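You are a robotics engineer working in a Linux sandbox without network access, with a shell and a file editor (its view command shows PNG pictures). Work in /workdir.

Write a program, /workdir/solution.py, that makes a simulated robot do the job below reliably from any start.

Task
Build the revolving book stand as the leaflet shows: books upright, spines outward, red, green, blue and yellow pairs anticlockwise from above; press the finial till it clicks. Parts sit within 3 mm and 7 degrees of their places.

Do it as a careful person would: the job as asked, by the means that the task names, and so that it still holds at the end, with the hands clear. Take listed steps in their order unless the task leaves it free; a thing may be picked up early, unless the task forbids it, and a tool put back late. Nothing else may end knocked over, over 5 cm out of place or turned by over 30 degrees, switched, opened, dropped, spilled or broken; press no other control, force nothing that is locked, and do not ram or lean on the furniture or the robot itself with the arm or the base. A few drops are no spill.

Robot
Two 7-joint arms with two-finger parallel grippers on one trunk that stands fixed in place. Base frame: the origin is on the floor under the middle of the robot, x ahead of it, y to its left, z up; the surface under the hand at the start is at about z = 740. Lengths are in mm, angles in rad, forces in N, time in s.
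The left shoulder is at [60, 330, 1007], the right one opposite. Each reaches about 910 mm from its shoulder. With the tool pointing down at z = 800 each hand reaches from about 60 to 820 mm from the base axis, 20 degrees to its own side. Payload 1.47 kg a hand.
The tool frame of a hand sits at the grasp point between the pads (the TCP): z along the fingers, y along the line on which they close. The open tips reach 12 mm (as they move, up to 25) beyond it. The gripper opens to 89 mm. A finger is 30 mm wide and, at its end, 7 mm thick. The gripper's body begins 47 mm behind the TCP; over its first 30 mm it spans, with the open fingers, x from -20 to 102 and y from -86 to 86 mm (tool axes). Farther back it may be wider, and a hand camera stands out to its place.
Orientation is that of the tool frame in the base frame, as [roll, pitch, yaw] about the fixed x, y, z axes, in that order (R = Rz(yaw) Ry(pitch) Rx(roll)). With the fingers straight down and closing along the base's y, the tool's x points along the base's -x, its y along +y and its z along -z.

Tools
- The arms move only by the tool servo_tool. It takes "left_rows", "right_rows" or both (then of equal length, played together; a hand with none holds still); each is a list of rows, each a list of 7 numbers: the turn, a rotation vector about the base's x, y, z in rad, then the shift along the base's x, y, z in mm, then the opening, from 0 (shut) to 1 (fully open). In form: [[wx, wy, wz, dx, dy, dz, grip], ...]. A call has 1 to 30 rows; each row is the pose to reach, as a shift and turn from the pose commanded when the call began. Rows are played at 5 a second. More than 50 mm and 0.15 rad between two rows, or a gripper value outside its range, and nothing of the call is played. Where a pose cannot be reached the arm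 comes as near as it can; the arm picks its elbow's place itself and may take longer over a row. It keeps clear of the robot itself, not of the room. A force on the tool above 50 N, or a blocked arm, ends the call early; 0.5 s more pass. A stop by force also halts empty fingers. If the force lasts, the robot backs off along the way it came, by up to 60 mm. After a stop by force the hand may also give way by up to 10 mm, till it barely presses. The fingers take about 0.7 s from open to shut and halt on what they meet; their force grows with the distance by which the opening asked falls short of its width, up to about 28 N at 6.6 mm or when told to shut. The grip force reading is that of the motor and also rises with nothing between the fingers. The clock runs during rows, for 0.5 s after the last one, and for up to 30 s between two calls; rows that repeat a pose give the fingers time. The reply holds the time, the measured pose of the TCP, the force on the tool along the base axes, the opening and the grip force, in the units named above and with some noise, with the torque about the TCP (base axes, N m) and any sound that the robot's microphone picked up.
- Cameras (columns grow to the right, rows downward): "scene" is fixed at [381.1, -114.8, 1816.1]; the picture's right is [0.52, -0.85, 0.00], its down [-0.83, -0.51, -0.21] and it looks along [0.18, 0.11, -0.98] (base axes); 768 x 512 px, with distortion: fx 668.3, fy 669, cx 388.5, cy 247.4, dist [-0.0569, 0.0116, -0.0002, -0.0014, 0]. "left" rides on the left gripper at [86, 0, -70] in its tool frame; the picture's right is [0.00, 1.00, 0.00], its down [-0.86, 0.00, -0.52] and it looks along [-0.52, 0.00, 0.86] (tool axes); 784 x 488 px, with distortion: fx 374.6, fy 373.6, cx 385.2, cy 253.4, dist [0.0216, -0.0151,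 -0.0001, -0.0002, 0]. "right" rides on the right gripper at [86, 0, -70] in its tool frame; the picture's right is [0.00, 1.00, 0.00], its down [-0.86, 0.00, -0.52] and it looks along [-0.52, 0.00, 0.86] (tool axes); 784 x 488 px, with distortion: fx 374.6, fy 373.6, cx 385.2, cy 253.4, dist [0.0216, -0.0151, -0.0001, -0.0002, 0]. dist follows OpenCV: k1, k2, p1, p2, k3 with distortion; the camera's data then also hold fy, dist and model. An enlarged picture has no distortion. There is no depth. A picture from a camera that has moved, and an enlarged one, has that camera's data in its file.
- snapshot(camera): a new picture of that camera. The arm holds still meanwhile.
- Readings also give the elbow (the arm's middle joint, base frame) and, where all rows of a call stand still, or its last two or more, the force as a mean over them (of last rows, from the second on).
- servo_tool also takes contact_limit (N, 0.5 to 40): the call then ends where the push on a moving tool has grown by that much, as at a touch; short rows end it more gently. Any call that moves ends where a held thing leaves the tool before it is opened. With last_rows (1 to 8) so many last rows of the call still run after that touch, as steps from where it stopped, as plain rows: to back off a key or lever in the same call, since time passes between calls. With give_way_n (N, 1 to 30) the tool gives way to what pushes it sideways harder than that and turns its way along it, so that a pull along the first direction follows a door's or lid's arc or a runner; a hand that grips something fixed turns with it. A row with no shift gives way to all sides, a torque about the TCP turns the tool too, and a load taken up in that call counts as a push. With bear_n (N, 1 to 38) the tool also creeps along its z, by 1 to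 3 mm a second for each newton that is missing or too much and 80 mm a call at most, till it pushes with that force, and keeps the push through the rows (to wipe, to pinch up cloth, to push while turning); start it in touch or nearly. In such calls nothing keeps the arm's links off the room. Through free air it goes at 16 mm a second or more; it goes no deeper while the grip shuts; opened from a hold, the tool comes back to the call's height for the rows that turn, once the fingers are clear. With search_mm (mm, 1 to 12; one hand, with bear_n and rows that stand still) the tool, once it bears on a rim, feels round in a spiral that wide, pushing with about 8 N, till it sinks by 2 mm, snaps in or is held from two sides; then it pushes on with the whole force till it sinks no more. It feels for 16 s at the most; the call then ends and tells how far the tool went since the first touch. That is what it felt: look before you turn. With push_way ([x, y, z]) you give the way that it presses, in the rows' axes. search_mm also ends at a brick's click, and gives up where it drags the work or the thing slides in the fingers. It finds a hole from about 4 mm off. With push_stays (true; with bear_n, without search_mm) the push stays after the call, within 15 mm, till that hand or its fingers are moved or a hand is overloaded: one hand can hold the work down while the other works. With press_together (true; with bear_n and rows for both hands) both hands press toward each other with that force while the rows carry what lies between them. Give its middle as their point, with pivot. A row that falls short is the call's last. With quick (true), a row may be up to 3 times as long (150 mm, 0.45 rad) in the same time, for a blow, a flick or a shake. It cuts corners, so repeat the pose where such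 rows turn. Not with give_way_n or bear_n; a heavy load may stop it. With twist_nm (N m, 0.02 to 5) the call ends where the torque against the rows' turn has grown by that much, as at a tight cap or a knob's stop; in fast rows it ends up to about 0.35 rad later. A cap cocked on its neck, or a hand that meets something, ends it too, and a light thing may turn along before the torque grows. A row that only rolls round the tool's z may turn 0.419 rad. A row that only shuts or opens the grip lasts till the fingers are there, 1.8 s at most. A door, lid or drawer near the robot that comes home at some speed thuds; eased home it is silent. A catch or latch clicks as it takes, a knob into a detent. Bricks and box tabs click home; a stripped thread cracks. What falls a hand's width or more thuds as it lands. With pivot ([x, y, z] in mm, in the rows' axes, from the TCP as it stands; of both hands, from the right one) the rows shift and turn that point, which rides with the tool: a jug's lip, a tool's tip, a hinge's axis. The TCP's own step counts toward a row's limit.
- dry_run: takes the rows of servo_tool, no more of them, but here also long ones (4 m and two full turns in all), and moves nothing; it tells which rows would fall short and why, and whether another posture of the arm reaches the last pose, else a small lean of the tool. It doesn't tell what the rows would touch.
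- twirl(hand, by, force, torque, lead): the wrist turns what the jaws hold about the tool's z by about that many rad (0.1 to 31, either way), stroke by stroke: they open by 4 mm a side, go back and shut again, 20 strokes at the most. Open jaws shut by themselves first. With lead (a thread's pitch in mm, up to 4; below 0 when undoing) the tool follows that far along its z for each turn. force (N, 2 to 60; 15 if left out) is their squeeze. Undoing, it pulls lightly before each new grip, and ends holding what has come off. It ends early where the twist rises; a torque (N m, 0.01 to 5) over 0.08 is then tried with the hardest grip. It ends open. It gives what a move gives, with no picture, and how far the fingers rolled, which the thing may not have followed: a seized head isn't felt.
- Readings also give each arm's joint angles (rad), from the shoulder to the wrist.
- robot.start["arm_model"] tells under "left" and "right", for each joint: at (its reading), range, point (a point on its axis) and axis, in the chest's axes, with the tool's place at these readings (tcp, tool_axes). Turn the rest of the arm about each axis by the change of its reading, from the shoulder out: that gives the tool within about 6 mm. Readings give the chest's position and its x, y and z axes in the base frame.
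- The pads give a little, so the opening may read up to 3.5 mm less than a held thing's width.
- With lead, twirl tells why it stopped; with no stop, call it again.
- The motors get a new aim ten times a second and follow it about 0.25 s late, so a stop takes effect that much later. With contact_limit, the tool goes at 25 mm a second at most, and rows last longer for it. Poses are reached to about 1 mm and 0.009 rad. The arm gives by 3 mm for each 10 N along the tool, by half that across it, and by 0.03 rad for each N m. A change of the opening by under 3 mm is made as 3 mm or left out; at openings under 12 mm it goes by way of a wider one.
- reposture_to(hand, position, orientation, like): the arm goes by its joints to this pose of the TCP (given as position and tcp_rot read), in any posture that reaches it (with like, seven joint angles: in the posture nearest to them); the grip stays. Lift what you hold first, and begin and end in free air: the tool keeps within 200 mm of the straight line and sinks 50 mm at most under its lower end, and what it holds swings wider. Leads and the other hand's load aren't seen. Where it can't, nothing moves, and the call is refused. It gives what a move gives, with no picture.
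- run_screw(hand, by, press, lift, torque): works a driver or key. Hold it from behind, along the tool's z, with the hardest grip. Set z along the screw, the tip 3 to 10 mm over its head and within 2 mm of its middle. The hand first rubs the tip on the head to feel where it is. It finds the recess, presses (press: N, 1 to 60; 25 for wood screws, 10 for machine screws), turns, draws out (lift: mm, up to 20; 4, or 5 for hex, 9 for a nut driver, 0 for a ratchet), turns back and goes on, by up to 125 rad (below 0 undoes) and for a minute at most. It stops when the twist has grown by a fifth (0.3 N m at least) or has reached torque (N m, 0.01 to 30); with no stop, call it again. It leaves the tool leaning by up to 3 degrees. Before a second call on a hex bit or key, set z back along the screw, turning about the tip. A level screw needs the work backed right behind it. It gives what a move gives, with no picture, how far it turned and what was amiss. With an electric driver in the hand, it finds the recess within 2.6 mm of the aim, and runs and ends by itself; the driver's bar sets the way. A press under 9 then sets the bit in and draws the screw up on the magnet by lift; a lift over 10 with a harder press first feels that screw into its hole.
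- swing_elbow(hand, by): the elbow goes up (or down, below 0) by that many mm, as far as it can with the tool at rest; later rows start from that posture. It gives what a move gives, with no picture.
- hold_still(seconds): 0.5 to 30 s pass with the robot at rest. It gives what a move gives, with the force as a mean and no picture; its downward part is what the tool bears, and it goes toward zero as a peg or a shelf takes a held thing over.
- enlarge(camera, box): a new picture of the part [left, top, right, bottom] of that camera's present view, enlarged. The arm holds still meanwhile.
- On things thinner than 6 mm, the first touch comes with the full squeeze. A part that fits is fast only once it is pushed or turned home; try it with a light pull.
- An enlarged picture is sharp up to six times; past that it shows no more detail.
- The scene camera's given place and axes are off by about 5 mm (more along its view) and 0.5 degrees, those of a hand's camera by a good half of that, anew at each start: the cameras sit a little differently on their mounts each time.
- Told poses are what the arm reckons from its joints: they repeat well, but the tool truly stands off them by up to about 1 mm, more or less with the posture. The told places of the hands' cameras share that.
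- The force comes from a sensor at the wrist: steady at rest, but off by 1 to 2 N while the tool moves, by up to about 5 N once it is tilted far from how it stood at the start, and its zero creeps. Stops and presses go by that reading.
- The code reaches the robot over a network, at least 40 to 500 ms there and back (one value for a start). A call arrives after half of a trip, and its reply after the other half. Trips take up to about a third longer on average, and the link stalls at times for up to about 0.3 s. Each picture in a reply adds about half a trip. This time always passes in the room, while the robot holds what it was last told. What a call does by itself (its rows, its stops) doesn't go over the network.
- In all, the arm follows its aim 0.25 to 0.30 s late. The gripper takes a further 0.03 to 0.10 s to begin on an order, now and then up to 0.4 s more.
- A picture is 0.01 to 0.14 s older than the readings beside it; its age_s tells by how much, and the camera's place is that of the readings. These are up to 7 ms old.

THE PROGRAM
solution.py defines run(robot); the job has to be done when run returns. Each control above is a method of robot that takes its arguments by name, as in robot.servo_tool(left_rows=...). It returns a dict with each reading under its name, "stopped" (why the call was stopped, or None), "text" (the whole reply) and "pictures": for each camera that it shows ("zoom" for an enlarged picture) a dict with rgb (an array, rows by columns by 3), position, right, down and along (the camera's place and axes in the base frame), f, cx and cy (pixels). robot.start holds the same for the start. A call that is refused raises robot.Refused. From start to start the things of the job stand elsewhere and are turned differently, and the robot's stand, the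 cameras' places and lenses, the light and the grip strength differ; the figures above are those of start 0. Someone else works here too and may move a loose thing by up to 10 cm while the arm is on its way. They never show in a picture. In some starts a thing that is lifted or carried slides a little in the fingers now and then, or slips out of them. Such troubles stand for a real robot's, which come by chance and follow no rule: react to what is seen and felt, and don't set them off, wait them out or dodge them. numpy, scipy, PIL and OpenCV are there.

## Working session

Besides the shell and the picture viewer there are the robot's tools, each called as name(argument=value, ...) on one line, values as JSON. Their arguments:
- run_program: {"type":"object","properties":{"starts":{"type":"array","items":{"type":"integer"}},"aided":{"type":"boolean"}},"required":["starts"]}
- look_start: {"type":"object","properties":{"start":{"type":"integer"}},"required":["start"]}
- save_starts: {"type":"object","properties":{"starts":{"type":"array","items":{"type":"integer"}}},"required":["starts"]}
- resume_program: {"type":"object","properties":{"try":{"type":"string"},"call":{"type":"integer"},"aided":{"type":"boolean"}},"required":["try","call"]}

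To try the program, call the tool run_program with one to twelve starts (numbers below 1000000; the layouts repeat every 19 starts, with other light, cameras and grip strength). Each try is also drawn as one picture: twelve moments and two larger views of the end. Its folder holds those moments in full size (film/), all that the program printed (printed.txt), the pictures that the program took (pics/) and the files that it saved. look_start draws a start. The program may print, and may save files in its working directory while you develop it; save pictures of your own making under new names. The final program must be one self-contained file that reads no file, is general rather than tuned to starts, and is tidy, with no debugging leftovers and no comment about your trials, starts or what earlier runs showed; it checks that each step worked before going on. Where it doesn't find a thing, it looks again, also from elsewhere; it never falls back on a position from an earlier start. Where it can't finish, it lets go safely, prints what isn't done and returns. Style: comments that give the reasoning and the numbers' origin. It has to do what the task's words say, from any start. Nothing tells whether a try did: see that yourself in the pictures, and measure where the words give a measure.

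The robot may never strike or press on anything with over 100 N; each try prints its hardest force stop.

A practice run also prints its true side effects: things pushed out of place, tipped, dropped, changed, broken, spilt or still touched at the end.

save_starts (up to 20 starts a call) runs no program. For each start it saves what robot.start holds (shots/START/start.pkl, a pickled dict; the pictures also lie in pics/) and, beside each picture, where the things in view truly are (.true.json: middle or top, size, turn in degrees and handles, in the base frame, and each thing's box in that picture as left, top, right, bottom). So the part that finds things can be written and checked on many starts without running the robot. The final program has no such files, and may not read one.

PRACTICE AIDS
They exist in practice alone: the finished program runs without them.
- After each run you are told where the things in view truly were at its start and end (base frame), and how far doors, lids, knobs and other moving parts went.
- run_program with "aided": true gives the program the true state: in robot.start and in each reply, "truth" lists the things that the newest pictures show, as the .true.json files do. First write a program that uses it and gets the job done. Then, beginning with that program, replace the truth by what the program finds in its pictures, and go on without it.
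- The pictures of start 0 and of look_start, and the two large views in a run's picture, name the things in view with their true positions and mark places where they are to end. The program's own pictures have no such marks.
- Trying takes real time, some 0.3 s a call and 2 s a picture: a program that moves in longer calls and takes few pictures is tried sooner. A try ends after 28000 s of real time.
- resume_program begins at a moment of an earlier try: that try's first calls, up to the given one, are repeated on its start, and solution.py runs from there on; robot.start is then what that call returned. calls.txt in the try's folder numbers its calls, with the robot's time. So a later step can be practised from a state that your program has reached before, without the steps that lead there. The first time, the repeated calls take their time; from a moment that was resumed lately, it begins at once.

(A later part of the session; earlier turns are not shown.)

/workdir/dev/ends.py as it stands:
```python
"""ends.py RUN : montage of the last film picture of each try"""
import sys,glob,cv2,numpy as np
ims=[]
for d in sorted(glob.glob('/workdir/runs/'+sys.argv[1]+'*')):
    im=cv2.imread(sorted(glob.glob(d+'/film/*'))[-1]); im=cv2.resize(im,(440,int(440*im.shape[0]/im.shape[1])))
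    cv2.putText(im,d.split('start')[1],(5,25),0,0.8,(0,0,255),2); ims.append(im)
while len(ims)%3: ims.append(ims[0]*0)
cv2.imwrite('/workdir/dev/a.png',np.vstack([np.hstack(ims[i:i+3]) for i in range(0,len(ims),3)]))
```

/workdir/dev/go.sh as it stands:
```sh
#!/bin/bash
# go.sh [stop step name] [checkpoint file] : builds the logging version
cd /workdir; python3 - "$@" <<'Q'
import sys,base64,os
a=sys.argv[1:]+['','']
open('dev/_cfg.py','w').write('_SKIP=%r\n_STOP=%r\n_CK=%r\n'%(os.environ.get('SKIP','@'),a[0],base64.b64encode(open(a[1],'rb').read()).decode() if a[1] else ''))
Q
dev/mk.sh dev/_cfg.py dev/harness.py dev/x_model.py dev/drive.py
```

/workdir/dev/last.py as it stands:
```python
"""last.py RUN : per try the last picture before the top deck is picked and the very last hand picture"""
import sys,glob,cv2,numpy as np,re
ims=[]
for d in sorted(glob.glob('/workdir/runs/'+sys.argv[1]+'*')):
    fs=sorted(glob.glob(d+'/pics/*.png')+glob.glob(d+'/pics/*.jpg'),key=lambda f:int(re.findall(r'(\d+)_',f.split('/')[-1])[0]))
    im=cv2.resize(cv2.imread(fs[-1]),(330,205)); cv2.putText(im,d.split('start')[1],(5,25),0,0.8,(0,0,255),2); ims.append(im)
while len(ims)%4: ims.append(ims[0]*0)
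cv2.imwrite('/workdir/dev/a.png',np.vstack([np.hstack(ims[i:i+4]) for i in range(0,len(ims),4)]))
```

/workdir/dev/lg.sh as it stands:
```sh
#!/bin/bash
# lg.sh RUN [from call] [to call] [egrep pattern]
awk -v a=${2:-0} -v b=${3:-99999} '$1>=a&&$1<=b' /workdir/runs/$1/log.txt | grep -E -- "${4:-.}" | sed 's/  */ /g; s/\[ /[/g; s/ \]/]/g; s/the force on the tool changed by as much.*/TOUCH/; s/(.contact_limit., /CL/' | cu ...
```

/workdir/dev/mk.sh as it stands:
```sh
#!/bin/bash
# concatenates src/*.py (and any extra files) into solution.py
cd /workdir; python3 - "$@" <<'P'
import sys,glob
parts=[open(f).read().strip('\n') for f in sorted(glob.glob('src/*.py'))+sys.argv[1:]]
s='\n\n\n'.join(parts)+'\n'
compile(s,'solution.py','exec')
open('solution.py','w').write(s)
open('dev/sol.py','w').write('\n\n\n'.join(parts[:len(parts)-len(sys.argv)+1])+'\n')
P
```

```bash
cd /workdir; grep -a "PRINT\|STEP" runs/071_start229/log.txt | cut -c1-90; n=$(grep -a "PRINT post 4" runs/071_start229/log.txt | cut -d' ' -f1); W=150 dev/lg.sh 071_start229 $((n-14)) $((n+5)) ' \. |PRINT|REFUSED|PICK' | cut -c1-150;  n=$(grep -a "PRINT red book 1, attempt 1" runs/071_start229/log.txt | cut -d' ' -f1); echo; W=150 dev/lg.sh 071_start229 $((n-20)) $((n+8)) ' \. |PRINT|REFUSED|PICK' | cut -c1-150
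```

```text
388 0 STEP post 1
408 726 PRINT post 1, attempt 1: staged
445 795 STEP post 2
474 836 STEP post 3
493 871 PRINT post 3, attempt 1: staged
549 964 PRINT post 3, attempt 2: the post does not sit in its place
566 991 STEP post 4
649 1123 PRINT post 4, attempt 1: the right arm fell short of its aim
660 1144 STEP red book 1
679 1179 PRINT red book 1, attempt 1: the right arm met something
716 1247 PRINT red book 1, attempt 2: the red book slipped out of the fingers
766 1344 STEP red book 2
828 1452 PRINT red book 2, attempt 1: staged
928 1637 STEP green book 1
948 1673 PRINT green book 1, attempt 1: staged
996 1763 STEP green book 2
1020 1802 PRINT green book 2, attempt 1: the green book slipped out of the fingers
1092 1942 PRINT green book 2, attempt 2: staged
1123 2010 PRINT green book 2, attempt 3: the book is not where it was seen
1162 2118 PRINT green book 2, attempt 4: no green book is in sight
1203 2223 PRINT green book 2, attempt 5: no green book is in sight
1300 2412 STEP blue book 1
1319 2442 PRINT blue book 1, attempt 1: staged
1389 2586 STEP blue book 2
1392 2591 PRINT blue book 2, attempt 1: the book is not where it was seen
1488 2773 STEP yellow book 1
1507 2803 PRINT yellow book 1, attempt 1: staged
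1555 2896 STEP yellow book 2
1618 3012 PRINT yellow book 2, attempt 1: staged
1656 3110 PRINT yellow book 2, attempt 2: no yellow book is in sight
637 1107 . r ser 5 [-6.2 5.6 -84.6] -> [275.8, -108.3, 882.1] F [0.2, 0.3, 0.4] o 12.90 j357 [0.18 -1.47 2.5 0.99] 
640 1110 . r ser 2 [7.3 -5.8 -15.] -> [283.1, -113.8, 866.9] F [0.1, 0.3, 0.4] o 12.90 j357 [0.17 -1.57 2.58 0.98] 
641 1112 . r ser 5 [0. 0. -6.6] CL4) -> [283.4, -114.2, 861.0] F [-0.1, 0.4, 0.3] o 12.90 j357 [0.17 -1.59 2.62 0.99] 
642 1114 . r ser 7 [0. 0. -8.7] CL4) -> [283.2, -113.3, 856.7] F [-0.3, 0.4, 1.5] o 12.90 j357 [0.18 -1.6 2.65 0.99] {'stopped': "stopped in row 6 (ri
643 1115 . r ser 1 [0. 0. 0.] -> [283.2, -113.6, 856.5] F [0.0, 0.0, 0.5] o 22.80 j357 [0.18 -1.6 2.65 0.99] 
644 1117 . r ser 4 [0. 0. 88.7] -> [282.5, -114.6, 944.7] F [0.2, 0.1, 0.4] o 22.80 j357 [0.13 -1.31 2.12 1.] 
646 1119 . r ser 3 [3.7 -44.9 0.2] -> [285.4, -139.2, 945.5] F [-0.1, 0.4, 0.8] o 22.80 j357 [-0.07 -1.36 2.04 1.15] 
647 1120 . r swi 1 [0 0 0] -> [285.4, -139.3, 945.5] F [0.1, 0.4, 0.4] o 22.80 j357 [-0.07 -1.36 2.04 1.15] 
648 1122 . r ser 2 [1.3 -19.9 -0.] CL8) -> [285.9, -141.6, 945.1] F [0.5, -0.2, 0.4] o 22.80 j357 [-0.3 -1.47 2.06 1.38] 
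649 1123 . r swi 1 [0 0 0] -> [285.5, -141.3, 945.4] F [0.1, 0.4, 0.4] o 22.80 j357 [-0.3 -1.47 2.06 1.38] 
649 1123 PRINT post 4, attempt 1: the right arm fell short of its aim
650 1126 . r ser 9 [4.6 3.8 61.6] -> [289.6, -137.5, 1007.0] F [-0.3, 0.6, 0.4] o 22.80 j357 [-0.8 -0.67 1.31 1.59] 
651 1128 . r swi 1 [0 0 0] -> [289.4, -137.7, 1006.8] F [-0.4, 0.7, 0.3] o 22.80 j357 [-0.23 -0.14 0.76 1.3] 
652 1129 . r rep 1 [0 0 0] -> [290.2, -137.3, 1006.9] F [-0.2, 0.4, 0.3] o 22.80 j357 [0.19 0.12 0.5 1.29] 
653 1132 . r ser 11 [6.2 -42.4 -47.] -> [296.3, -180.0, 960.3] F [-0.2, 0.5, 0.2] o 88.50 j357 [0.39 0.28 1.6 1.21] 

659 1144 . r ser 12 [-31.5 -45.6 -0.] -> [245.5, -147.7, 960.3] F [-0.5, 0.5, -0.1] o 88.50 j357 [-0.28 -0.21 -2.32 1.23] 
661 1150 . r ser 13 [309.3 -409.2 -14.1] -> [555.8, -557.5, 945.5] F [-0.3, 0.8, 0.2] o 33.30 j357 [-1.06 0.44 -2.73 1.19] 
662 1152 . r swi 1 [0 0 0] -> [555.4, -557.0, 946.4] F [-0.3, 0.7, 0.5] o 33.30 j357 [-0.69 0.23 -2.59 1.13] 
664 1154 . r swi 1 [0 0 0] -> [555.3, -556.8, 946.1] F [-0.2, 0.6, 0.3] o 33.30 j357 [-0.69 0.23 -2.59 1.13] 
665 1155 . r ser 3 [40.8 19. 0.1] -> [596.0, -537.8, 946.0] F [-0.2, 0.7, 0.3] o 33.30 j357 [-0.64 0.28 -2.55 1.18] 
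666 1157 . r swi 1 [0 0 0] -> [596.0, -537.9, 946.1] F [-0.2, 0.6, 0.2] o 33.30 j357 [-0.31 0.12 -2.45 1.16] 
667 1158 . r ser 4 [-0. -0. -91.5] -> [595.6, -537.5, 854.1] F [-0.3, 0.6, 0.3] o 33.30 j357 [-0.28 0.15 -2.47 0.94] 
668 1158 PICK red book [604.21 -555.61 740.] yaw 114.87 lean [-0. 0.] up [-0. -0. 1.] bottom 740.00 grasp [596.01 -537.92 816.92] yaw -65.13 lean [0. 
669 1160 . r ser 2 [-0. -0.1 -12.] -> [596.1, -538.0, 842.4] F [-0.3, 0.4, 0.2] o 33.60 j357 [-0.27 0.16 -2.47 0.91] 
670 1163 . r ser 6 [-0. 0. -25.5] CL5) -> [595.8, -538.1, 816.7] F [-0.1, 0.5, 0.3] o 33.30 j357 [-0.26 0.17 -2.48 0.85] 
671 1164 . r ser 1 [0. 0. 0.] -> [596.2, -538.0, 816.9] F [-0.5, 0.8, 0.4] o 24.00 j357 [-0.26 0.17 -2.49 0.85] 
673 1166 . r ser 2 [-0. -0. 4.] -> [596.1, -537.9, 820.9] F [-0.3, 0.6, -0.2] o 24.00 j357 [-0.26 0.17 -2.48 0.86] 
674 1167 . r ser 2 [-0. -0. 8.] -> [596.2, -537.9, 829.6] F [-0.3, 0.9, 1.3] o 24.00 j357 [-0.26 0.16 -2.48 0.87] 
675 1169 . r ser 3 [-0. -0. 16.1] -> [595.6, -538.4, 845.2] F [-0.3, 0.6, -0.5] o 24.00 j357 [-0.26 0.15 -2.48 0.91] 
676 1171 . r ser 5 [0. 0. 152.9] -> [595.9, -538.1, 998.9] F [-0.2, 0.9, 0.0] o 24.00 j357 [-0.26 0.09 -2.44 1.29] 
677 1176 . r ser 19 [-185.9 -108.1 -3.8] -> [410.2, -645.8, 994.1] F [-0.3, 0.5, -0.3] o 24.00 j357 [-0.28 -0.57 0.2 1.15] 
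678 1177 . r swi 1 [0 0 0] -> [410.1, -645.8, 994.1] F [-0.2, 0.5, -0.3] o 24.00 j357 [-0.28 -0.57 0.2 1.15] 
679 1179 . r ser 6 [-0. -0.1 -176.9] -> [411.3, -646.4, 822.6] F [-1.9, 2.3, 12.0] o 24.00 j357 [-0.31 -0.69 0.45 0.72] 
679 1179 PRINT red book 1, attempt 1: the right arm met something
680 1181 . r ser 5 [0. 0. 171.5] -> [410.4, -646.0, 988.6] F [-0.2, 0.6, -0.5] o 24.00 j357 [-0.28 -0.57 0.2 1.13] 
681 1182 . r swi 1 [0 0 0] -> [410.3, -646.1, 988.6] F [-0.1, 0.6, -0.5] o 24.00 j357 [-0.28 -0.57 0.2 1.13] 
682 1184 . r ser 2 [0.9 -0.4 5.5] CL8) -> [411.4, -646.5, 994.7] F [-0.3, 0.8, -0.2] o 24.00 j357 [-0.28 -0.58 0.21 1.15] 
683 1185 . r swi 1 [0 0 0] -> [411.3, -646.6, 994.7] F [-0.3, 0.5, -0.4] o 24.00 j357 [-0.28 -0.58 0.21 1.15] 
684 1190 . r ser 20 [185. 108.8 3.8] -> [596.1, -537.9, 997.7] F [-0.6, 0.6, -0.4] o 24.00 j357 [-0.31 0.12 -2.45 1.3] 
685 1195 . r ser 20 [0. 0. -98.1] CL6) -> [596.2, -537.9, 899.4] F [-0.4, 0.7, -0.4] o 24.00 j357 [-0.29 0.14 -2.46 1.05] 
686 1198 . r ser 12 [0. 0. -58.9] CL6) -> [596.3, -537.3, 840.8] F [-0.4, 0.8, -0.1] o 24.00 j357 [-0.26 0.16 -2.48 0.91] 
687 1200 . r ser 2 [0. 0. -2.] -> [596.5, -537.8, 838.8] F [-0.5, 0.6, -0.4] o 24.00 j357 [-0.26 0.16 -2.48 0.9] 
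```

```bash
cd /workdir && dev/mk.sh && python3 dev/lint.py | grep -v " top" | head; awk 'length>120' solution.py | wc -l; cp -r src keep/src_072; md5sum solution.py; diff runs/067_start233/solution.py solution.py
```

```text
unused methods []
unused attrs set()
[]
0
f7a92a63111274a4511bfcb0cb21b017  solution.py
1060a1061,1063
>     def can_play(self, poses):
>         return "fall short" not in self.robot.dry_run(**{f"{self.side}_rows": self.rows(poses).tolist()})["text"]
> 
1066,1067c1069
<         rows = self.rows([start, *self.leg(start, self.lifted(tool), 220)[::-3][::-1], tool])
<         return "fall short" not in self.robot.dry_run(**{f"{self.side}_rows": rows.tolist()})["text"]
---
>         return self.can_play([start, *self.leg(start, self.lifted(tool), 220)[::-3][::-1], tool])
1122,1123c1124,1128
<         self.stuck = True
<         raise OutOfReach(f"the {self.side} arm fell short of its aim")
---
>         raise self.fell_short()
> 
>     def fell_short(self):
>         self.aim, self.stuck = self.pose, True
>         return OutOfReach(f"the {self.side} arm fell short of its aim")
1127c1132,1135
<         return self.play(self.leg(self.aim, tool, speed), contact_limit=limit)
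---
>         touched = self.play(self.leg(self.aim, tool, speed), contact_limit=limit)
>         if not touched and norm(self.pose.p - self.aim.p) > 8:    # more than the arm gives under such a push
>             raise self.fell_short()
>         return touched
1140a1149
>         """An arm that has stuck with its elbow against the trunk comes up only if the hand turns meanwhile."""
1141a1151,1155
>             for by in (0, -0.8, 0.8, -1.6, 1.6) if self.stuck else ():
>                 end = self.lifted(Pose(self.aim.p, turn_z(by) @ self.aim.R), level)
>                 if abs(self.wrist() + by) < PI and self.can_play([end]):
>                     self.feel(end, 25, 6)
>                     break
1169c1183,1184
<         The roll of the upper arm and of the forearm, zero with the elbow upright, tell of that."""
---
>         The roll of the upper arm and of the forearm, zero with the elbow upright, tell of that.
>         Past a quarter turn, raising the elbow would only roll them on toward their ends."""
1171c1186
<         if (upper > 0.6 or fore > 0.3) and upper < PI / 2:
---
>         if (upper > 0.6 or fore > 0.3) and max(upper, fore) < PI / 2:
1282a1298,1300
>     def carried(self, by):
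>         return Grasp(by @ self, self.width, self.opening, self.cost, self.set_tilt, self.by_touch, self.askew)
> 
1367c1385
<     floor, cloud = thing.bottom + 1.2, thing.cloud
---
>     floor, cloud, body = thing.bottom + 1.2, thing.cloud, np.vstack([box_corners(box) for box in BODY_BOXES])
1383c1401
<         cost, set_tilt, up = min(ways, key=lambda way: way[0])
---
>         ways.sort(key=lambda way: way[0])
1394,1397c1412,1419
<             if len(held) >= 8 and ((tips + pads) @ up).min() > (cloud @ up).min() + 0.8:
<                 shaky = 25 / np.sqrt(len(held)) + 0.1 * norm(held.mean(0) - thing.middle) + 2 * abs(tilt)
<                 tool = Pose(tips - tip_reach(width) * R[:, 2], R)
<                 grasps.append(Grasp(tool, width, width + 9, cost + shaky, set_tilt))
---
>             tool = Pose(tips - tip_reach(width) * R[:, 2], R)
>             for cost, set_tilt, up in ways if len(held) >= 8 else []:
>                 # When the thing is put down, the fingers have to clear the table, and palm and camera a tray.
>                 underside = (cloud @ up).min()
>                 if ((tips + pads) @ up).min() > underside + 0.8 and (tool(body) @ up).min() > underside + 10:
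>                     shaky = 25 / np.sqrt(len(held)) + 0.1 * norm(held.mean(0) - thing.middle) + 2 * abs(tilt)
>                     grasps.append(Grasp(tool, width, width + 9, cost + shaky, set_tilt))
>                     break
2019c2041
<         builds it in can take it."""
---
>         builds it in can take it, or else stand it up."""
2030c2052,2058
<         rated = []
---
>         # The hand and the next grasps are worked out once, for the thing at rest on the origin.
>         resting = tool_pose(np.zeros(3), 0.0, hand.grasp.set_tilt)
>         there = thing.at(resting @ hand.held)
>         resting = resting.shifted(-at_height(there.middle, there.bottom))
>         there = thing.at(resting @ hand.held)
>         there.simplify()
>         grasps, rated = work_grasps(there) or sorted(any_grasps(there), key=lambda grasp: grasp.cost)[:50], []
2034,2039c2062,2063
<             for heading in np.arange(12) * PI / 6:
<                 tool = tool_pose(place, heading, hand.grasp.set_tilt)
<                 there = thing.at(tool @ hand.held)
<                 tool = tool.shifted(place - at_height(there.middle, there.bottom))
<                 there = thing.at(tool @ hand.held)
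<                 there.simplify()
---
>             for spot in (upright(place, k * PI / 6) for k in range(12)):
>                 tool = spot @ resting
2041c2065
<                 later = self.rate_grasps(user, work_grasps(there), points)
---
>                 later = self.rate_grasps(user, [grasp.carried(spot) for grasp in grasps], points)
2045a2070
>         self.tried.append(self.trying)    # should it have to be moved once more, then not to the same place
```

run_program(starts=[245,246,247,248,249,250,251,252,253,254,255,256])

```text
start 245: the program ran to its end; ended at 1136 s after 826 calls; force stops 0; side effects: none; picture: runs/072_start245/film.png
truly, at the start (base frame, mm): weighted foot middle [490.0, -96.0, 818.0], turned -80.0 degrees; bearing ring middle [579.0, 103.0, 752.0], turned 172.0 degrees; lower deck middle [568.0, 243.0, 795.0], turned -90.0 degrees; top deck middle [402.0, 243.0, 759.0], turned -90.0 degrees; partition middle [355.0, 95.0, 792.0], turned -90.0 degrees; turned post middle [380.0, -241.0, 799.0], turned -90.0 degrees; miniature book middle [555.0, -296.0, 783.0], turned -87.0 degrees; miniature book middle [351.0, -483.0, 775.0], turned 37.0 degrees; partition middle [397.0, 95.0, 792.0], turned -90.0 degrees; turned post middle [380.0, -297.0, 799.0], turned -90.0 degrees; miniature book middle [421.0, -234.0, 783.0], turned 165.0 degrees; miniature book middle [652.0, -335.0, 775.0], turned 27.0 degrees; partition middle [439.0, 95.0, 792.0], turned -90.0 degrees; turned post middle [380.0, -353.0, 799.0], turned -90.0 degrees; miniature book middle [540.0, -482.0, 775.0], turned -34.0 degrees; miniature book middle [555.0, -238.0, 783.0], turned -92.0 degrees
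truly, at the end (base frame, mm): weighted foot middle [489.0, -88.0, 818.0], turned -80.0 degrees; lower deck middle [490.0, -88.0, 813.0], turned -87.0 degrees; top deck middle [490.0, -88.0, 873.0], turned -88.0 degrees; miniature book middle [447.0, -130.0, 816.0], turned -88.0 degrees; miniature book middle [445.0, -97.0, 816.0], turned -88.0 degrees; turned post middle [427.0, -155.0, 821.0], turned 69.0 degrees; partition middle [446.0, -77.0, 815.0], turned 2.0 degrees; turned post middle [422.0, -26.0, 821.0], turned 71.0 degrees; turned post middle [552.0, -20.0, 821.0], turned -65.0 degrees; finial middle [489.0, -88.0, 900.0], turned 77.0 degrees; polishing cloth middle [604.0, -634.0, 767.0], its own corners [[589.0, -619.0, 741.0], [626.0, -727.0, 748.0], [628.0, -575.0, 792.0], [626.0, -516.0, 741.0]], 19% lying open; book board middle [475.0, -325.0, 749.0], turned -90.0 degrees

start 246: the program ran to its end; ended at 1902 s after 1198 calls; force stops 0; side effects: none; picture: runs/072_start246/film.png
truly, at the start (base frame, mm): weighted foot middle [515.0, -93.0, 818.0], turned 106.0 degrees; bearing ring middle [526.0, 115.0, 752.0], turned 73.0 degrees; lower deck middle [568.0, 243.0, 795.0], turned -90.0 degrees; top deck middle [402.0, 243.0, 759.0], turned -90.0 degrees; partition middle [355.0, 95.0, 792.0], turned -90.0 degrees; turned post middle [380.0, -241.0, 799.0], turned -90.0 degrees; miniature book middle [543.0, -308.0, 783.0], turned -11.0 degrees; miniature book middle [558.0, -372.0, 783.0], turned -1.0 degrees; partition middle [397.0, 95.0, 792.0], turned -90.0 degrees; turned post middle [380.0, -297.0, 799.0], turned -90.0 degrees; miniature book middle [463.0, -238.0, 783.0], turned -94.0 degrees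; miniature book middle [540.0, -481.0, 775.0], turned -94.0 degrees; partition middle [439.0, 95.0, 792.0], turned -90.0 degrees; turned post middle [380.0, -353.0, 799.0], turned -90.0 degrees; miniature book middle [466.0, -481.0, 775.0], turned 119.0 degrees; miniature book middle [555.0, -238.0, 783.0], turned -92.0 degrees
truly, at the end (base frame, mm): weighted foot middle [509.0, -82.0, 818.0], turned 106.0 degrees; lower deck middle [509.0, -82.0, 813.0], turned -94.0 degrees; top deck middle [510.0, -82.0, 873.0], turned -94.0 degrees; turned post middle [569.0, -151.0, 821.0], turned -140.0 degrees; miniature book middle [462.0, -117.0, 816.0], turned -94.0 degrees; miniature book middle [464.0, -86.0, 816.0], turned -95.0 degrees; turned post middle [439.0, -141.0, 821.0], turned 63.0 degrees; miniature book middle [546.0, -130.0, 816.0], turned -5.0 degrees; miniature book middle [514.0, -128.0, 816.0], turned -5.0 degrees; partition middle [526.0, -39.0, 815.0], turned 86.0 degrees; turned post middle [579.0, -21.0, 821.0], turned -176.0 degrees; turned post middle [450.0, -12.0, 821.0], turned 70.0 degrees; miniature book middle [473.0, -34.0, 816.0], turned 176.0 degrees; miniature book middle [505.0, -36.0, 816.0], turned 175.0 degrees; finial middle [509.0, -82.0, 900.0], turned 79.0 degrees; polishing cloth middle [604.0, -635.0, 767.0], its own corners [[588.0, -620.0, 741.0], [626.0, -727.0, 748.0], [627.0, -575.0, 792.0], [626.0, -517.0, 741.0]], 19% lying open
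the lower deck, attempt 1: the finial is not where it was seen
partition 3, attempt 1: the partition slipped out of the fingers
red book 2, attempt 1: the red book slipped out of the fingers
green book 1, attempt 1: the green book slipped out of the fingers
blue book 1, attempt 1: the blue book slipped out of the fingers
the finial, attempt 1: the left arm fell short of its aim

start 247: the program ran to its end; ended at 1202 s after 808 calls; force stops 0; side effects: none; picture: runs/072_start247/film.png
truly, at the start (base frame, mm): weighted foot middle [565.0, -20.0, 818.0], turned 164.0 degrees; bearing ring middle [703.0, 57.0, 744.0], turned -129.0 degrees; lower deck middle [668.0, 306.0, 795.0], turned -93.0 degrees; top deck middle [502.0, 313.0, 759.0], turned -93.0 degrees; partition middle [448.0, 168.0, 792.0], turned -93.0 degrees; turned post middle [480.0, -191.0, 799.0], turned -90.0 degrees; miniature book middle [655.0, -246.0, 783.0], turned -87.0 degrees; miniature book middle [753.0, -347.0, 775.0], turned -32.0 degrees; partition middle [490.0, 166.0, 792.0], turned -93.0 degrees; turned post middle [480.0, -247.0, 799.0], turned -90.0 degrees; miniature book middle [537.0, -184.0, 783.0], turned 145.0 degrees; miniature book middle [574.0, -415.0, 775.0], turned 85.0 degrees; partition middle [532.0, 164.0, 792.0], turned -93.0 degrees; turned post middle [480.0, -303.0, 799.0], turned -90.0 degrees; miniature book middle [537.0, -303.0, 783.0], turned 77.0 degrees; miniature book middle [655.0, -188.0, 783.0], turned -92.0 degrees
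truly, at the end (base frame, mm): weighted foot middle [493.0, 1.0, 818.0], turned 164.0 degrees; bearing ring middle [494.0, 1.0, 762.0], turned -138.0 degrees; lower deck middle [493.0, 1.0, 813.0], turned -89.0 degrees; top deck middle [494.0, 1.0, 873.0], turned -89.0 degrees; partition middle [538.0, -11.0, 815.0], turned 1.0 degrees; turned post middle [559.0, -63.0, 821.0], turned -134.0 degrees; miniature book middle [449.0, -39.0, 816.0], turned -89.0 degrees; miniature book middle [449.0, -8.0, 816.0], turned -89.0 degrees; partition middle [506.0, 45.0, 815.0], turned 91.0 degrees; turned post middle [430.0, -66.0, 821.0], turned 91.0 degrees; miniature book middle [503.0, -43.0, 816.0], turned 1.0 degrees; partition middle [481.0, -43.0, 815.0], turned -89.0 degrees; turned post middle [427.0, 64.0, 821.0], turned 24.0 degrees; miniature book middle [538.0, 10.0, 816.0], turned 91.0 degrees; miniature book middle [538.0, 42.0, 816.0], turned 91.0 degrees; partition middle [450.0, 13.0, 815.0], turned 1.0 degrees
the foot, attempt 1: the foot is not where it was seen

start 248: the program ran to its end; ended at 1468 s after 891 calls; force stops 0; side effects: none; picture: runs/072_start248/film.png
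truly, at the start (base frame, mm): weighted foot middle [374.0, -179.0, 818.0], turned 20.0 degrees; bearing ring middle [479.0, 15.0, 752.0], turned -72.0 degrees; lower deck middle [513.0, 170.0, 795.0], turned -86.0 degrees; top deck middle [347.0, 158.0, 759.0], turned -86.0 degrees; partition middle [311.0, 7.0, 792.0], turned -86.0 degrees; turned post middle [322.0, -337.0, 799.0], turned -89.0 degrees; miniature book middle [498.0, -389.0, 783.0], turned -86.0 degrees; miniature book middle [604.0, -557.0, 775.0], turned -155.0 degrees; partition middle [353.0, 10.0, 792.0], turned -86.0 degrees; turned post middle [323.0, -393.0, 799.0], turned -89.0 degrees; miniature book middle [370.0, -334.0, 783.0], turned 35.0 degrees; miniature book middle [285.0, -589.0, 775.0], turned -111.0 degrees; partition middle [395.0, 13.0, 792.0], turned -86.0 degrees; turned post middle [324.0, -449.0, 799.0], turned -89.0 degrees; miniature book middle [477.0, -490.0, 783.0], turned 45.0 degrees; miniature book middle [497.0, -331.0, 783.0], turned -91.0 degrees
truly, at the end (base frame, mm): weighted foot middle [377.0, -173.0, 818.0], turned 20.0 degrees; lower deck middle [377.0, -173.0, 813.0], turned -88.0 degrees; top deck middle [378.0, -173.0, 873.0], turned -88.0 degrees; partition middle [365.0, -217.0, 815.0], turned -88.0 degrees; turned post middle [310.0, -110.0, 821.0], turned 26.0 degrees; miniature book middle [333.0, -214.0, 816.0], turned -88.0 degrees; miniature book middle [332.0, -182.0, 816.0], turned -88.0 degrees; partition middle [333.0, -161.0, 815.0], turned 2.0 degrees; turned post middle [440.0, -106.0, 821.0], turned -65.0 degrees; partition middle [389.0, -129.0, 815.0], turned 92.0 degrees; turned post middle [444.0, -236.0, 821.0], turned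 -110.0 degrees; turned post middle [315.0, -240.0, 821.0], turned 115.0 degrees; miniature book middle [368.0, -128.0, 816.0], turned -178.0 degrees; miniature book middle [335.0, -129.0, 816.0], turned -178.0 degrees; finial middle [377.0, -173.0, 900.0], turned -58.0 degrees; book board middle [419.0, -419.0, 749.0], turned -89.0 degrees
the finial, attempt 1: the finial is not where it was seen

start 249: the program ran to its end; ended at 1132 s after 835 calls; force stops 0; side effects: none; picture: runs/072_start249/film.png
truly, at the start (base frame, mm): weighted foot middle [488.0, -44.0, 818.0], turned 7.0 degrees; bearing ring middle [524.0, 178.0, 752.0], turned 60.0 degrees; lower deck middle [518.0, 293.0, 795.0], turned -90.0 degrees; top deck middle [352.0, 293.0, 759.0], turned -90.0 degrees; partition middle [305.0, 145.0, 792.0], turned -90.0 degrees; turned post middle [349.0, -175.0, 799.0], turned -102.0 degrees; miniature book middle [509.0, -265.0, 783.0], turned -99.0 degrees; miniature book middle [377.0, -434.0, 775.0], turned 89.0 degrees; partition middle [347.0, 145.0, 792.0], turned -90.0 degrees; turned post middle [338.0, -230.0, 799.0], turned -102.0 degrees; miniature book middle [431.0, -189.0, 783.0], turned -106.0 degrees; miniature book middle [485.0, -379.0, 783.0], turned -98.0 degrees; partition middle [389.0, 145.0, 792.0], turned -90.0 degrees; turned post middle [326.0, -285.0, 799.0], turned -102.0 degrees; miniature book middle [377.0, -311.0, 783.0], turned -44.0 degrees; miniature book middle [521.0, -209.0, 783.0], turned -104.0 degrees
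truly, at the end (base frame, mm): lower deck middle [488.0, -44.0, 813.0], turned -91.0 degrees; top deck middle [489.0, -44.0, 873.0], turned -92.0 degrees; turned post middle [422.0, -107.0, 821.0], turned 55.0 degrees; miniature book middle [443.0, -51.0, 816.0], turned -92.0 degrees; miniature book middle [443.0, -82.0, 816.0], turned -92.0 degrees; turned post middle [425.0, 23.0, 821.0], turned 8.0 degrees; partition middle [532.0, -59.0, 815.0], turned -2.0 degrees; turned post middle [555.0, 19.0, 821.0], turned -103.0 degrees; miniature book middle [534.0, -6.0, 816.0], turned 88.0 degrees; miniature book middle [533.0, -38.0, 816.0], turned 88.0 degrees; turned post middle [551.0, -111.0, 821.0], turned -127.0 degrees; finial middle [488.0, -44.0, 900.0], turned 166.0 degrees; polishing cloth middle [554.0, -585.0, 767.0], its own corners [[538.0, -570.0, 741.0], [576.0, -677.0, 748.0], [577.0, -525.0, 792.0], [576.0, -467.0, 741.0]], 19% lying open; book board middle [425.0, -277.0, 749.0], turned -102.0 degrees

start 250: the program ran to its end; ended at 1854 s after 1158 calls; force stops 1, the hardest at 50 N; side effects: none; picture: runs/072_start250/film.png
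truly, at the start (base frame, mm): weighted foot middle [517.0, -57.0, 818.0], turned -95.0 degrees; bearing ring middle [605.0, 69.0, 752.0], turned 31.0 degrees; lower deck middle [621.0, 208.0, 795.0], turned -90.0 degrees; top deck middle [452.0, 243.0, 759.0], turned -90.0 degrees; partition middle [405.0, 95.0, 792.0], turned -90.0 degrees; turned post middle [430.0, -241.0, 799.0], turned -90.0 degrees; miniature book middle [574.0, -300.0, 783.0], turned 53.0 degrees; miniature book middle [484.0, -350.0, 783.0], turned -105.0 degrees; partition middle [447.0, 95.0, 792.0], turned -90.0 degrees; turned post middle [430.0, -297.0, 799.0], turned -90.0 degrees; miniature book middle [513.0, -238.0, 783.0], turned -94.0 degrees; miniature book middle [605.0, -412.0, 783.0], turned -86.0 degrees; partition middle [489.0, 95.0, 792.0], turned -90.0 degrees; turned post middle [430.0, -353.0, 799.0], turned -90.0 degrees; miniature book middle [398.0, -480.0, 775.0], turned -14.0 degrees; miniature book middle [605.0, -238.0, 783.0], turned -92.0 degrees
truly, at the end (base frame, mm): lower deck middle [520.0, -71.0, 813.0], turned -89.0 degrees; top deck middle [521.0, -71.0, 873.0], turned -88.0 degrees; partition middle [563.0, -83.0, 815.0], turned -179.0 degrees; turned post middle [583.0, -4.0, 821.0], turned -67.0 degrees; miniature book middle [476.0, -112.0, 816.0], turned -89.0 degrees; miniature book middle [476.0, -79.0, 816.0], turned -89.0 degrees; turned post middle [587.0, -135.0, 821.0], turned -135.0 degrees; partition middle [477.0, -59.0, 815.0], turned 1.0 degrees; turned post middle [454.0, -7.0, 821.0], turned 45.0 degrees; miniature book middle [565.0, -62.0, 816.0], turned 91.0 degrees; miniature book middle [564.0, -30.0, 816.0], turned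 91.0 degrees; turned post middle [457.0, -137.0, 821.0], turned 113.0 degrees; finial middle [520.0, -71.0, 900.0], turned 97.0 degrees
the foot, attempt 1: the left arm was stopped: stopped in row 3 (left hand): the force on the tool passed its limit at 50 N (the readings are from after the stop); the commanded pose is now the measured one
partition 1, attempt 1: the left arm fell short of its aim
partition 1, attempt 2: the left arm fell short of its aim
red book 1, attempt 1: the red book slipped out of the fingers
red book 1, attempt 2: the red book slipped out of the fingers
red book 1, attempt 3: the red book slipped out of the fingers
red book 2, attempt 1: the red book slipped out of the fingers

start 251: the program ran to its end; ended at 1390 s after 868 calls; force stops 0; side effects: none; picture: runs/072_start251/film.png
truly, at the start (base frame, mm): weighted foot middle [490.0, -143.0, 818.0], turned -19.0 degrees; bearing ring middle [468.0, 72.0, 752.0], turned -146.0 degrees; lower deck middle [515.0, 195.0, 795.0], turned -92.0 degrees; top deck middle [349.0, 200.0, 759.0], turned -92.0 degrees; partition middle [298.0, 54.0, 792.0], turned -92.0 degrees; turned post middle [330.0, -291.0, 799.0], turned -90.0 degrees; miniature book middle [505.0, -346.0, 783.0], turned -87.0 degrees; miniature book middle [584.0, -463.0, 775.0], turned 162.0 degrees; partition middle [340.0, 53.0, 792.0], turned -92.0 degrees; turned post middle [330.0, -347.0, 799.0], turned -90.0 degrees; miniature book middle [413.0, -288.0, 783.0], turned -94.0 degrees; miniature book middle [352.0, -539.0, 775.0], turned -153.0 degrees; partition middle [382.0, 51.0, 792.0], turned -92.0 degrees; turned post middle [330.0, -403.0, 799.0], turned -90.0 degrees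; miniature book middle [413.0, -462.0, 783.0], turned -88.0 degrees; miniature book middle [505.0, -288.0, 783.0], turned -92.0 degrees
truly, at the end (base frame, mm): weighted foot middle [467.0, -125.0, 818.0], turned -20.0 degrees; lower deck middle [466.0, -124.0, 813.0], turned -88.0 degrees; top deck middle [467.0, -125.0, 873.0], turned -88.0 degrees; turned post middle [399.0, -62.0, 821.0], turned 47.0 degrees; miniature book middle [423.0, -166.0, 816.0], turned -88.0 degrees; miniature book middle [422.0, -134.0, 816.0], turned -88.0 degrees; partition middle [478.0, -80.0, 815.0], turned 92.0 degrees; turned post middle [534.0, -187.0, 821.0], turned -133.0 degrees; partition middle [422.0, -112.0, 815.0], turned 2.0 degrees; turned post middle [529.0, -57.0, 821.0], turned -66.0 degrees; miniature book middle [510.0, -83.0, 816.0], turned 92.0 degrees; miniature book middle [511.0, -115.0, 816.0], turned 92.0 degrees; partition middle [511.0, -136.0, 815.0], turned 2.0 degrees; turned post middle [404.0, -191.0, 821.0], turned 115.0 degrees; miniature book middle [457.0, -80.0, 816.0], turned -178.0 degrees; miniature book middle [425.0, -82.0, 816.0], turned -178.0 degrees

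start 252: the program ran to its end; ended at 1389 s after 874 calls; force stops 0; side effects: none; picture: runs/072_start252/film.png
truly, at the start (base frame, mm): weighted foot middle [555.0, -121.0, 818.0], turned -94.0 degrees; bearing ring middle [578.0, 79.0, 752.0], turned -179.0 degrees; lower deck middle [568.0, 193.0, 795.0], turned -90.0 degrees; top deck middle [402.0, 193.0, 759.0], turned -90.0 degrees; partition middle [355.0, 45.0, 792.0], turned -90.0 degrees; turned post middle [380.0, -291.0, 799.0], turned -90.0 degrees; miniature book middle [555.0, -346.0, 783.0], turned -87.0 degrees; miniature book middle [437.0, -528.0, 775.0], turned -6.0 degrees; partition middle [397.0, 45.0, 792.0], turned -90.0 degrees; turned post middle [380.0, -347.0, 799.0], turned -90.0 degrees; miniature book middle [438.0, -284.0, 783.0], turned 106.0 degrees; miniature book middle [510.0, -531.0, 775.0], turned -97.0 degrees; partition middle [439.0, 45.0, 792.0], turned -90.0 degrees; turned post middle [380.0, -403.0, 799.0], turned -90.0 degrees; miniature book middle [418.0, -401.0, 783.0], turned 171.0 degrees; miniature book middle [555.0, -288.0, 783.0], turned -92.0 degrees
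truly, at the end (base frame, mm): weighted foot middle [471.0, -119.0, 818.0], turned -95.0 degrees; bearing ring middle [472.0, -119.0, 762.0], turned 178.0 degrees; lower deck middle [471.0, -119.0, 813.0], turned -87.0 degrees; top deck middle [472.0, -119.0, 873.0], turned -87.0 degrees; miniature book middle [427.0, -161.0, 816.0], turned -88.0 degrees; miniature book middle [426.0, -129.0, 816.0], turned -87.0 degrees; partition middle [426.0, -108.0, 815.0], turned 3.0 degrees; miniature book middle [512.0, -162.0, 816.0], turned 3.0 degrees; partition middle [516.0, -131.0, 815.0], turned 3.0 degrees; turned post middle [409.0, -188.0, 821.0], turned 159.0 degrees; miniature book middle [514.0, -78.0, 816.0], turned 93.0 degrees; partition middle [460.0, -164.0, 815.0], turned -87.0 degrees; turned post middle [403.0, -57.0, 821.0], turned 70.0 degrees; miniature book middle [429.0, -75.0, 816.0], turned -177.0 degrees; finial middle [471.0, -119.0, 900.0], turned -4.0 degrees; book board middle [475.0, -375.0, 749.0], turned -90.0 degrees
the lower deck, attempt 1: the finial is not where it was seen

start 253: the program ran to its end; ended at 1390 s after 899 calls; force stops 0; side effects: none; picture: runs/072_start253/film.png
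truly, at the start (base frame, mm): weighted foot middle [548.0, 8.0, 818.0], turned 163.0 degrees; bearing ring middle [581.0, 205.0, 752.0], turned -94.0 degrees; lower deck middle [615.0, 351.0, 795.0], turned -94.0 degrees; top deck middle [449.0, 363.0, 759.0], turned -94.0 degrees; partition middle [392.0, 218.0, 792.0], turned -94.0 degrees; turned post middle [430.0, -141.0, 799.0], turned -90.0 degrees; miniature book middle [605.0, -196.0, 783.0], turned -87.0 degrees; miniature book middle [588.0, -246.0, 783.0], turned -65.0 degrees; partition middle [434.0, 216.0, 792.0], turned -94.0 degrees; turned post middle [430.0, -197.0, 799.0], turned -90.0 degrees; miniature book middle [513.0, -138.0, 783.0], turned -94.0 degrees; miniature book middle [390.0, -388.0, 775.0], turned 78.0 degrees; partition middle [476.0, 213.0, 792.0], turned -94.0 degrees; turned post middle [430.0, -253.0, 799.0], turned -90.0 degrees; miniature book middle [590.0, -381.0, 775.0], turned -94.0 degrees; miniature book middle [605.0, -138.0, 783.0], turned -92.0 degrees
truly, at the end (base frame, mm): lower deck middle [473.0, 14.0, 813.0], turned -88.0 degrees; top deck middle [473.0, 13.0, 873.0], turned -88.0 degrees; turned post middle [410.0, -53.0, 821.0], turned 91.0 degrees; miniature book middle [429.0, -28.0, 816.0], turned -89.0 degrees; miniature book middle [428.0, 4.0, 816.0], turned -89.0 degrees; turned post middle [540.0, -49.0, 821.0], turned -133.0 degrees; turned post middle [406.0, 76.0, 821.0], turned 71.0 degrees; finial middle [473.0, 13.0, 900.0], turned -170.0 degrees

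start 254: the program ran to its end; ended at 1359 s after 849 calls; force stops 0; side effects: none; picture: runs/072_start254/film.png
truly, at the start (base frame, mm): weighted foot middle [494.0, -128.0, 818.0], turned -74.0 degrees; bearing ring middle [477.0, 42.0, 752.0], turned -96.0 degrees; lower deck middle [516.0, 187.0, 795.0], turned -96.0 degrees; top deck middle [351.0, 205.0, 759.0], turned -96.0 degrees; partition middle [288.0, 62.0, 792.0], turned -96.0 degrees; turned post middle [330.0, -291.0, 799.0], turned -90.0 degrees; miniature book middle [505.0, -346.0, 783.0], turned -87.0 degrees; miniature book middle [587.0, -417.0, 775.0], turned -2.0 degrees; partition middle [330.0, 58.0, 792.0], turned -96.0 degrees; turned post middle [330.0, -347.0, 799.0], turned -90.0 degrees; miniature book middle [413.0, -288.0, 783.0], turned -94.0 degrees; miniature book middle [605.0, -503.0, 775.0], turned 60.0 degrees; partition middle [372.0, 53.0, 792.0], turned -96.0 degrees; turned post middle [330.0, -403.0, 799.0], turned -90.0 degrees; miniature book middle [376.0, -539.0, 775.0], turned 56.0 degrees; miniature book middle [505.0, -288.0, 783.0], turned -92.0 degrees
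truly, at the end (base frame, mm): weighted foot middle [479.0, -113.0, 818.0], turned -75.0 degrees; lower deck middle [479.0, -112.0, 813.0], turned -89.0 degrees; top deck middle [479.0, -113.0, 873.0], turned -89.0 degrees; turned post middle [415.0, -178.0, 821.0], turned 69.0 degrees; miniature book middle [435.0, -153.0, 816.0], turned -89.0 degrees; miniature book middle [435.0, -121.0, 816.0], turned -89.0 degrees; turned post middle [413.0, -48.0, 821.0], turned 69.0 degrees; miniature book middle [488.0, -156.0, 816.0], turned 1.0 degrees; miniature book middle [520.0, -156.0, 816.0], turned 1.0 degrees; miniature book middle [524.0, -103.0, 816.0], turned 91.0 degrees; miniature book middle [438.0, -69.0, 816.0], turned -179.0 degrees; miniature book middle [470.0, -68.0, 816.0], turned -179.0 degrees; finial middle [479.0, -113.0, 900.0], turned -169.0 degrees; book board middle [425.0, -375.0, 749.0], turned -90.0 degrees; polishing cloth middle [554.0, -684.0, 767.0], its own corners [[539.0, -669.0, 741.0], [576.0, -777.0, 748.0], [578.0, -625.0, 792.0], [576.0, -566.0, 741.0]], 19% lying open

start 255: the program ran to its end; ended at 1193 s after 859 calls; force stops 0; side effects: none; picture: runs/072_start255/film.png
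truly, at the start (base frame, mm): weighted foot middle [611.0, -104.0, 818.0], turned 174.0 degrees; bearing ring middle [602.0, 68.0, 752.0], turned 19.0 degrees; lower deck middle [618.0, 243.0, 795.0], turned -90.0 degrees; top deck middle [452.0, 243.0, 759.0], turned -90.0 degrees; partition middle [405.0, 95.0, 792.0], turned -90.0 degrees; turned post middle [430.0, -241.0, 799.0], turned -90.0 degrees; miniature book middle [573.0, -315.0, 783.0], turned 23.0 degrees; miniature book middle [521.0, -394.0, 783.0], turned -57.0 degrees; partition middle [447.0, 95.0, 792.0], turned -90.0 degrees; turned post middle [430.0, -297.0, 799.0], turned -90.0 degrees; miniature book middle [513.0, -238.0, 783.0], turned -94.0 degrees; miniature book middle [698.0, -340.0, 775.0], turned 159.0 degrees; partition middle [489.0, 95.0, 792.0], turned -90.0 degrees; turned post middle [430.0, -353.0, 799.0], turned -90.0 degrees; miniature book middle [365.0, -484.0, 775.0], turned -98.0 degrees; miniature book middle [605.0, -238.0, 783.0], turned -92.0 degrees
truly, at the end (base frame, mm): weighted foot middle [519.0, -70.0, 818.0], turned 173.0 degrees; bearing ring middle [519.0, -69.0, 762.0], turned 23.0 degrees; lower deck middle [519.0, -69.0, 813.0], turned -88.0 degrees; top deck middle [519.0, -69.0, 873.0], turned -88.0 degrees; miniature book middle [474.0, -110.0, 816.0], turned -89.0 degrees; miniature book middle [474.0, -78.0, 816.0], turned -89.0 degrees; partition middle [533.0, -25.0, 816.0], turned 92.0 degrees; turned post middle [585.0, -132.0, 821.0], turned -111.0 degrees; miniature book middle [560.0, -113.0, 816.0], turned 1.0 degrees; miniature book middle [529.0, -113.0, 816.0], turned 1.0 degrees; partition middle [475.0, -57.0, 815.0], turned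 2.0 degrees; turned post middle [452.0, -6.0, 821.0], turned 46.0 degrees; partition middle [507.0, -113.0, 815.0], turned -88.0 degrees; turned post middle [456.0, -136.0, 821.0], turned 113.0 degrees; miniature book middle [478.0, -25.0, 816.0], turned -179.0 degrees; finial middle [519.0, -70.0, 900.0], turned -169.0 degrees

start 256: the program ran to its end; ended at 1208 s after 837 calls; force stops 0; side effects: none; picture: runs/072_start256/film.png
truly, at the start (base frame, mm): weighted foot middle [383.0, -83.0, 818.0], turned -71.0 degrees; bearing ring middle [490.0, 105.0, 752.0], turned -156.0 degrees; lower deck middle [518.0, 243.0, 795.0], turned -90.0 degrees; top deck middle [352.0, 243.0, 759.0], turned -90.0 degrees; partition middle [305.0, 95.0, 792.0], turned -90.0 degrees; turned post middle [330.0, -241.0, 799.0], turned -90.0 degrees; miniature book middle [505.0, -296.0, 783.0], turned -87.0 degrees; miniature book middle [425.0, -413.0, 783.0], turned -72.0 degrees; partition middle [347.0, 95.0, 792.0], turned -90.0 degrees; turned post middle [330.0, -297.0, 799.0], turned -90.0 degrees; miniature book middle [430.0, -236.0, 783.0], turned 131.0 degrees; miniature book middle [505.0, -412.0, 783.0], turned -86.0 degrees; partition middle [389.0, 95.0, 792.0], turned -90.0 degrees; turned post middle [330.0, -353.0, 799.0], turned -90.0 degrees; miniature book middle [593.0, -366.0, 775.0], turned -157.0 degrees; miniature book middle [505.0, -238.0, 783.0], turned -92.0 degrees
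truly, at the end (base frame, mm): weighted foot middle [383.0, -83.0, 818.0], turned -71.0 degrees; lower deck middle [383.0, -83.0, 813.0], turned -88.0 degrees; top deck middle [383.0, -83.0, 873.0], turned -88.0 degrees; turned post middle [316.0, -21.0, 821.0], turned 47.0 degrees; miniature book middle [339.0, -124.0, 816.0], turned -88.0 degrees; miniature book middle [338.0, -92.0, 816.0], turned -88.0 degrees; partition middle [338.0, -71.0, 815.0], turned 2.0 degrees; turned post middle [320.0, -151.0, 821.0], turned 91.0 degrees; partition middle [427.0, -95.0, 815.0], turned 2.0 degrees; turned post middle [445.0, -16.0, 821.0], turned -66.0 degrees; miniature book middle [427.0, -74.0, 816.0], turned 92.0 degrees; miniature book middle [426.0, -42.0, 816.0], turned 92.0 degrees; partition middle [395.0, -39.0, 815.0], turned 92.0 degrees; turned post middle [450.0, -146.0, 821.0], turned -111.0 degrees; miniature book middle [342.0, -40.0, 816.0], turned -178.0 degrees; miniature book middle [374.0, -38.0, 816.0], turned -178.0 degrees
the finial, attempt 1: the finial is not where it was seen
```

```bash
cd /workdir && cp solution.py keep/solution_072.py && python3 dev/ends.py 072 && cp dev/a.png dev/e.png && python3 dev/last.py 072 && python3 - <<'P'
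import cv2,numpy as np
cv2.imwrite('dev/a.png',np.vstack([cv2.imread('dev/e.png'),cv2.resize(cv2.imread('dev/a.png'),(1320,500))]))
P
dev/go.sh "partition 2"
```

```text
(no output)
```

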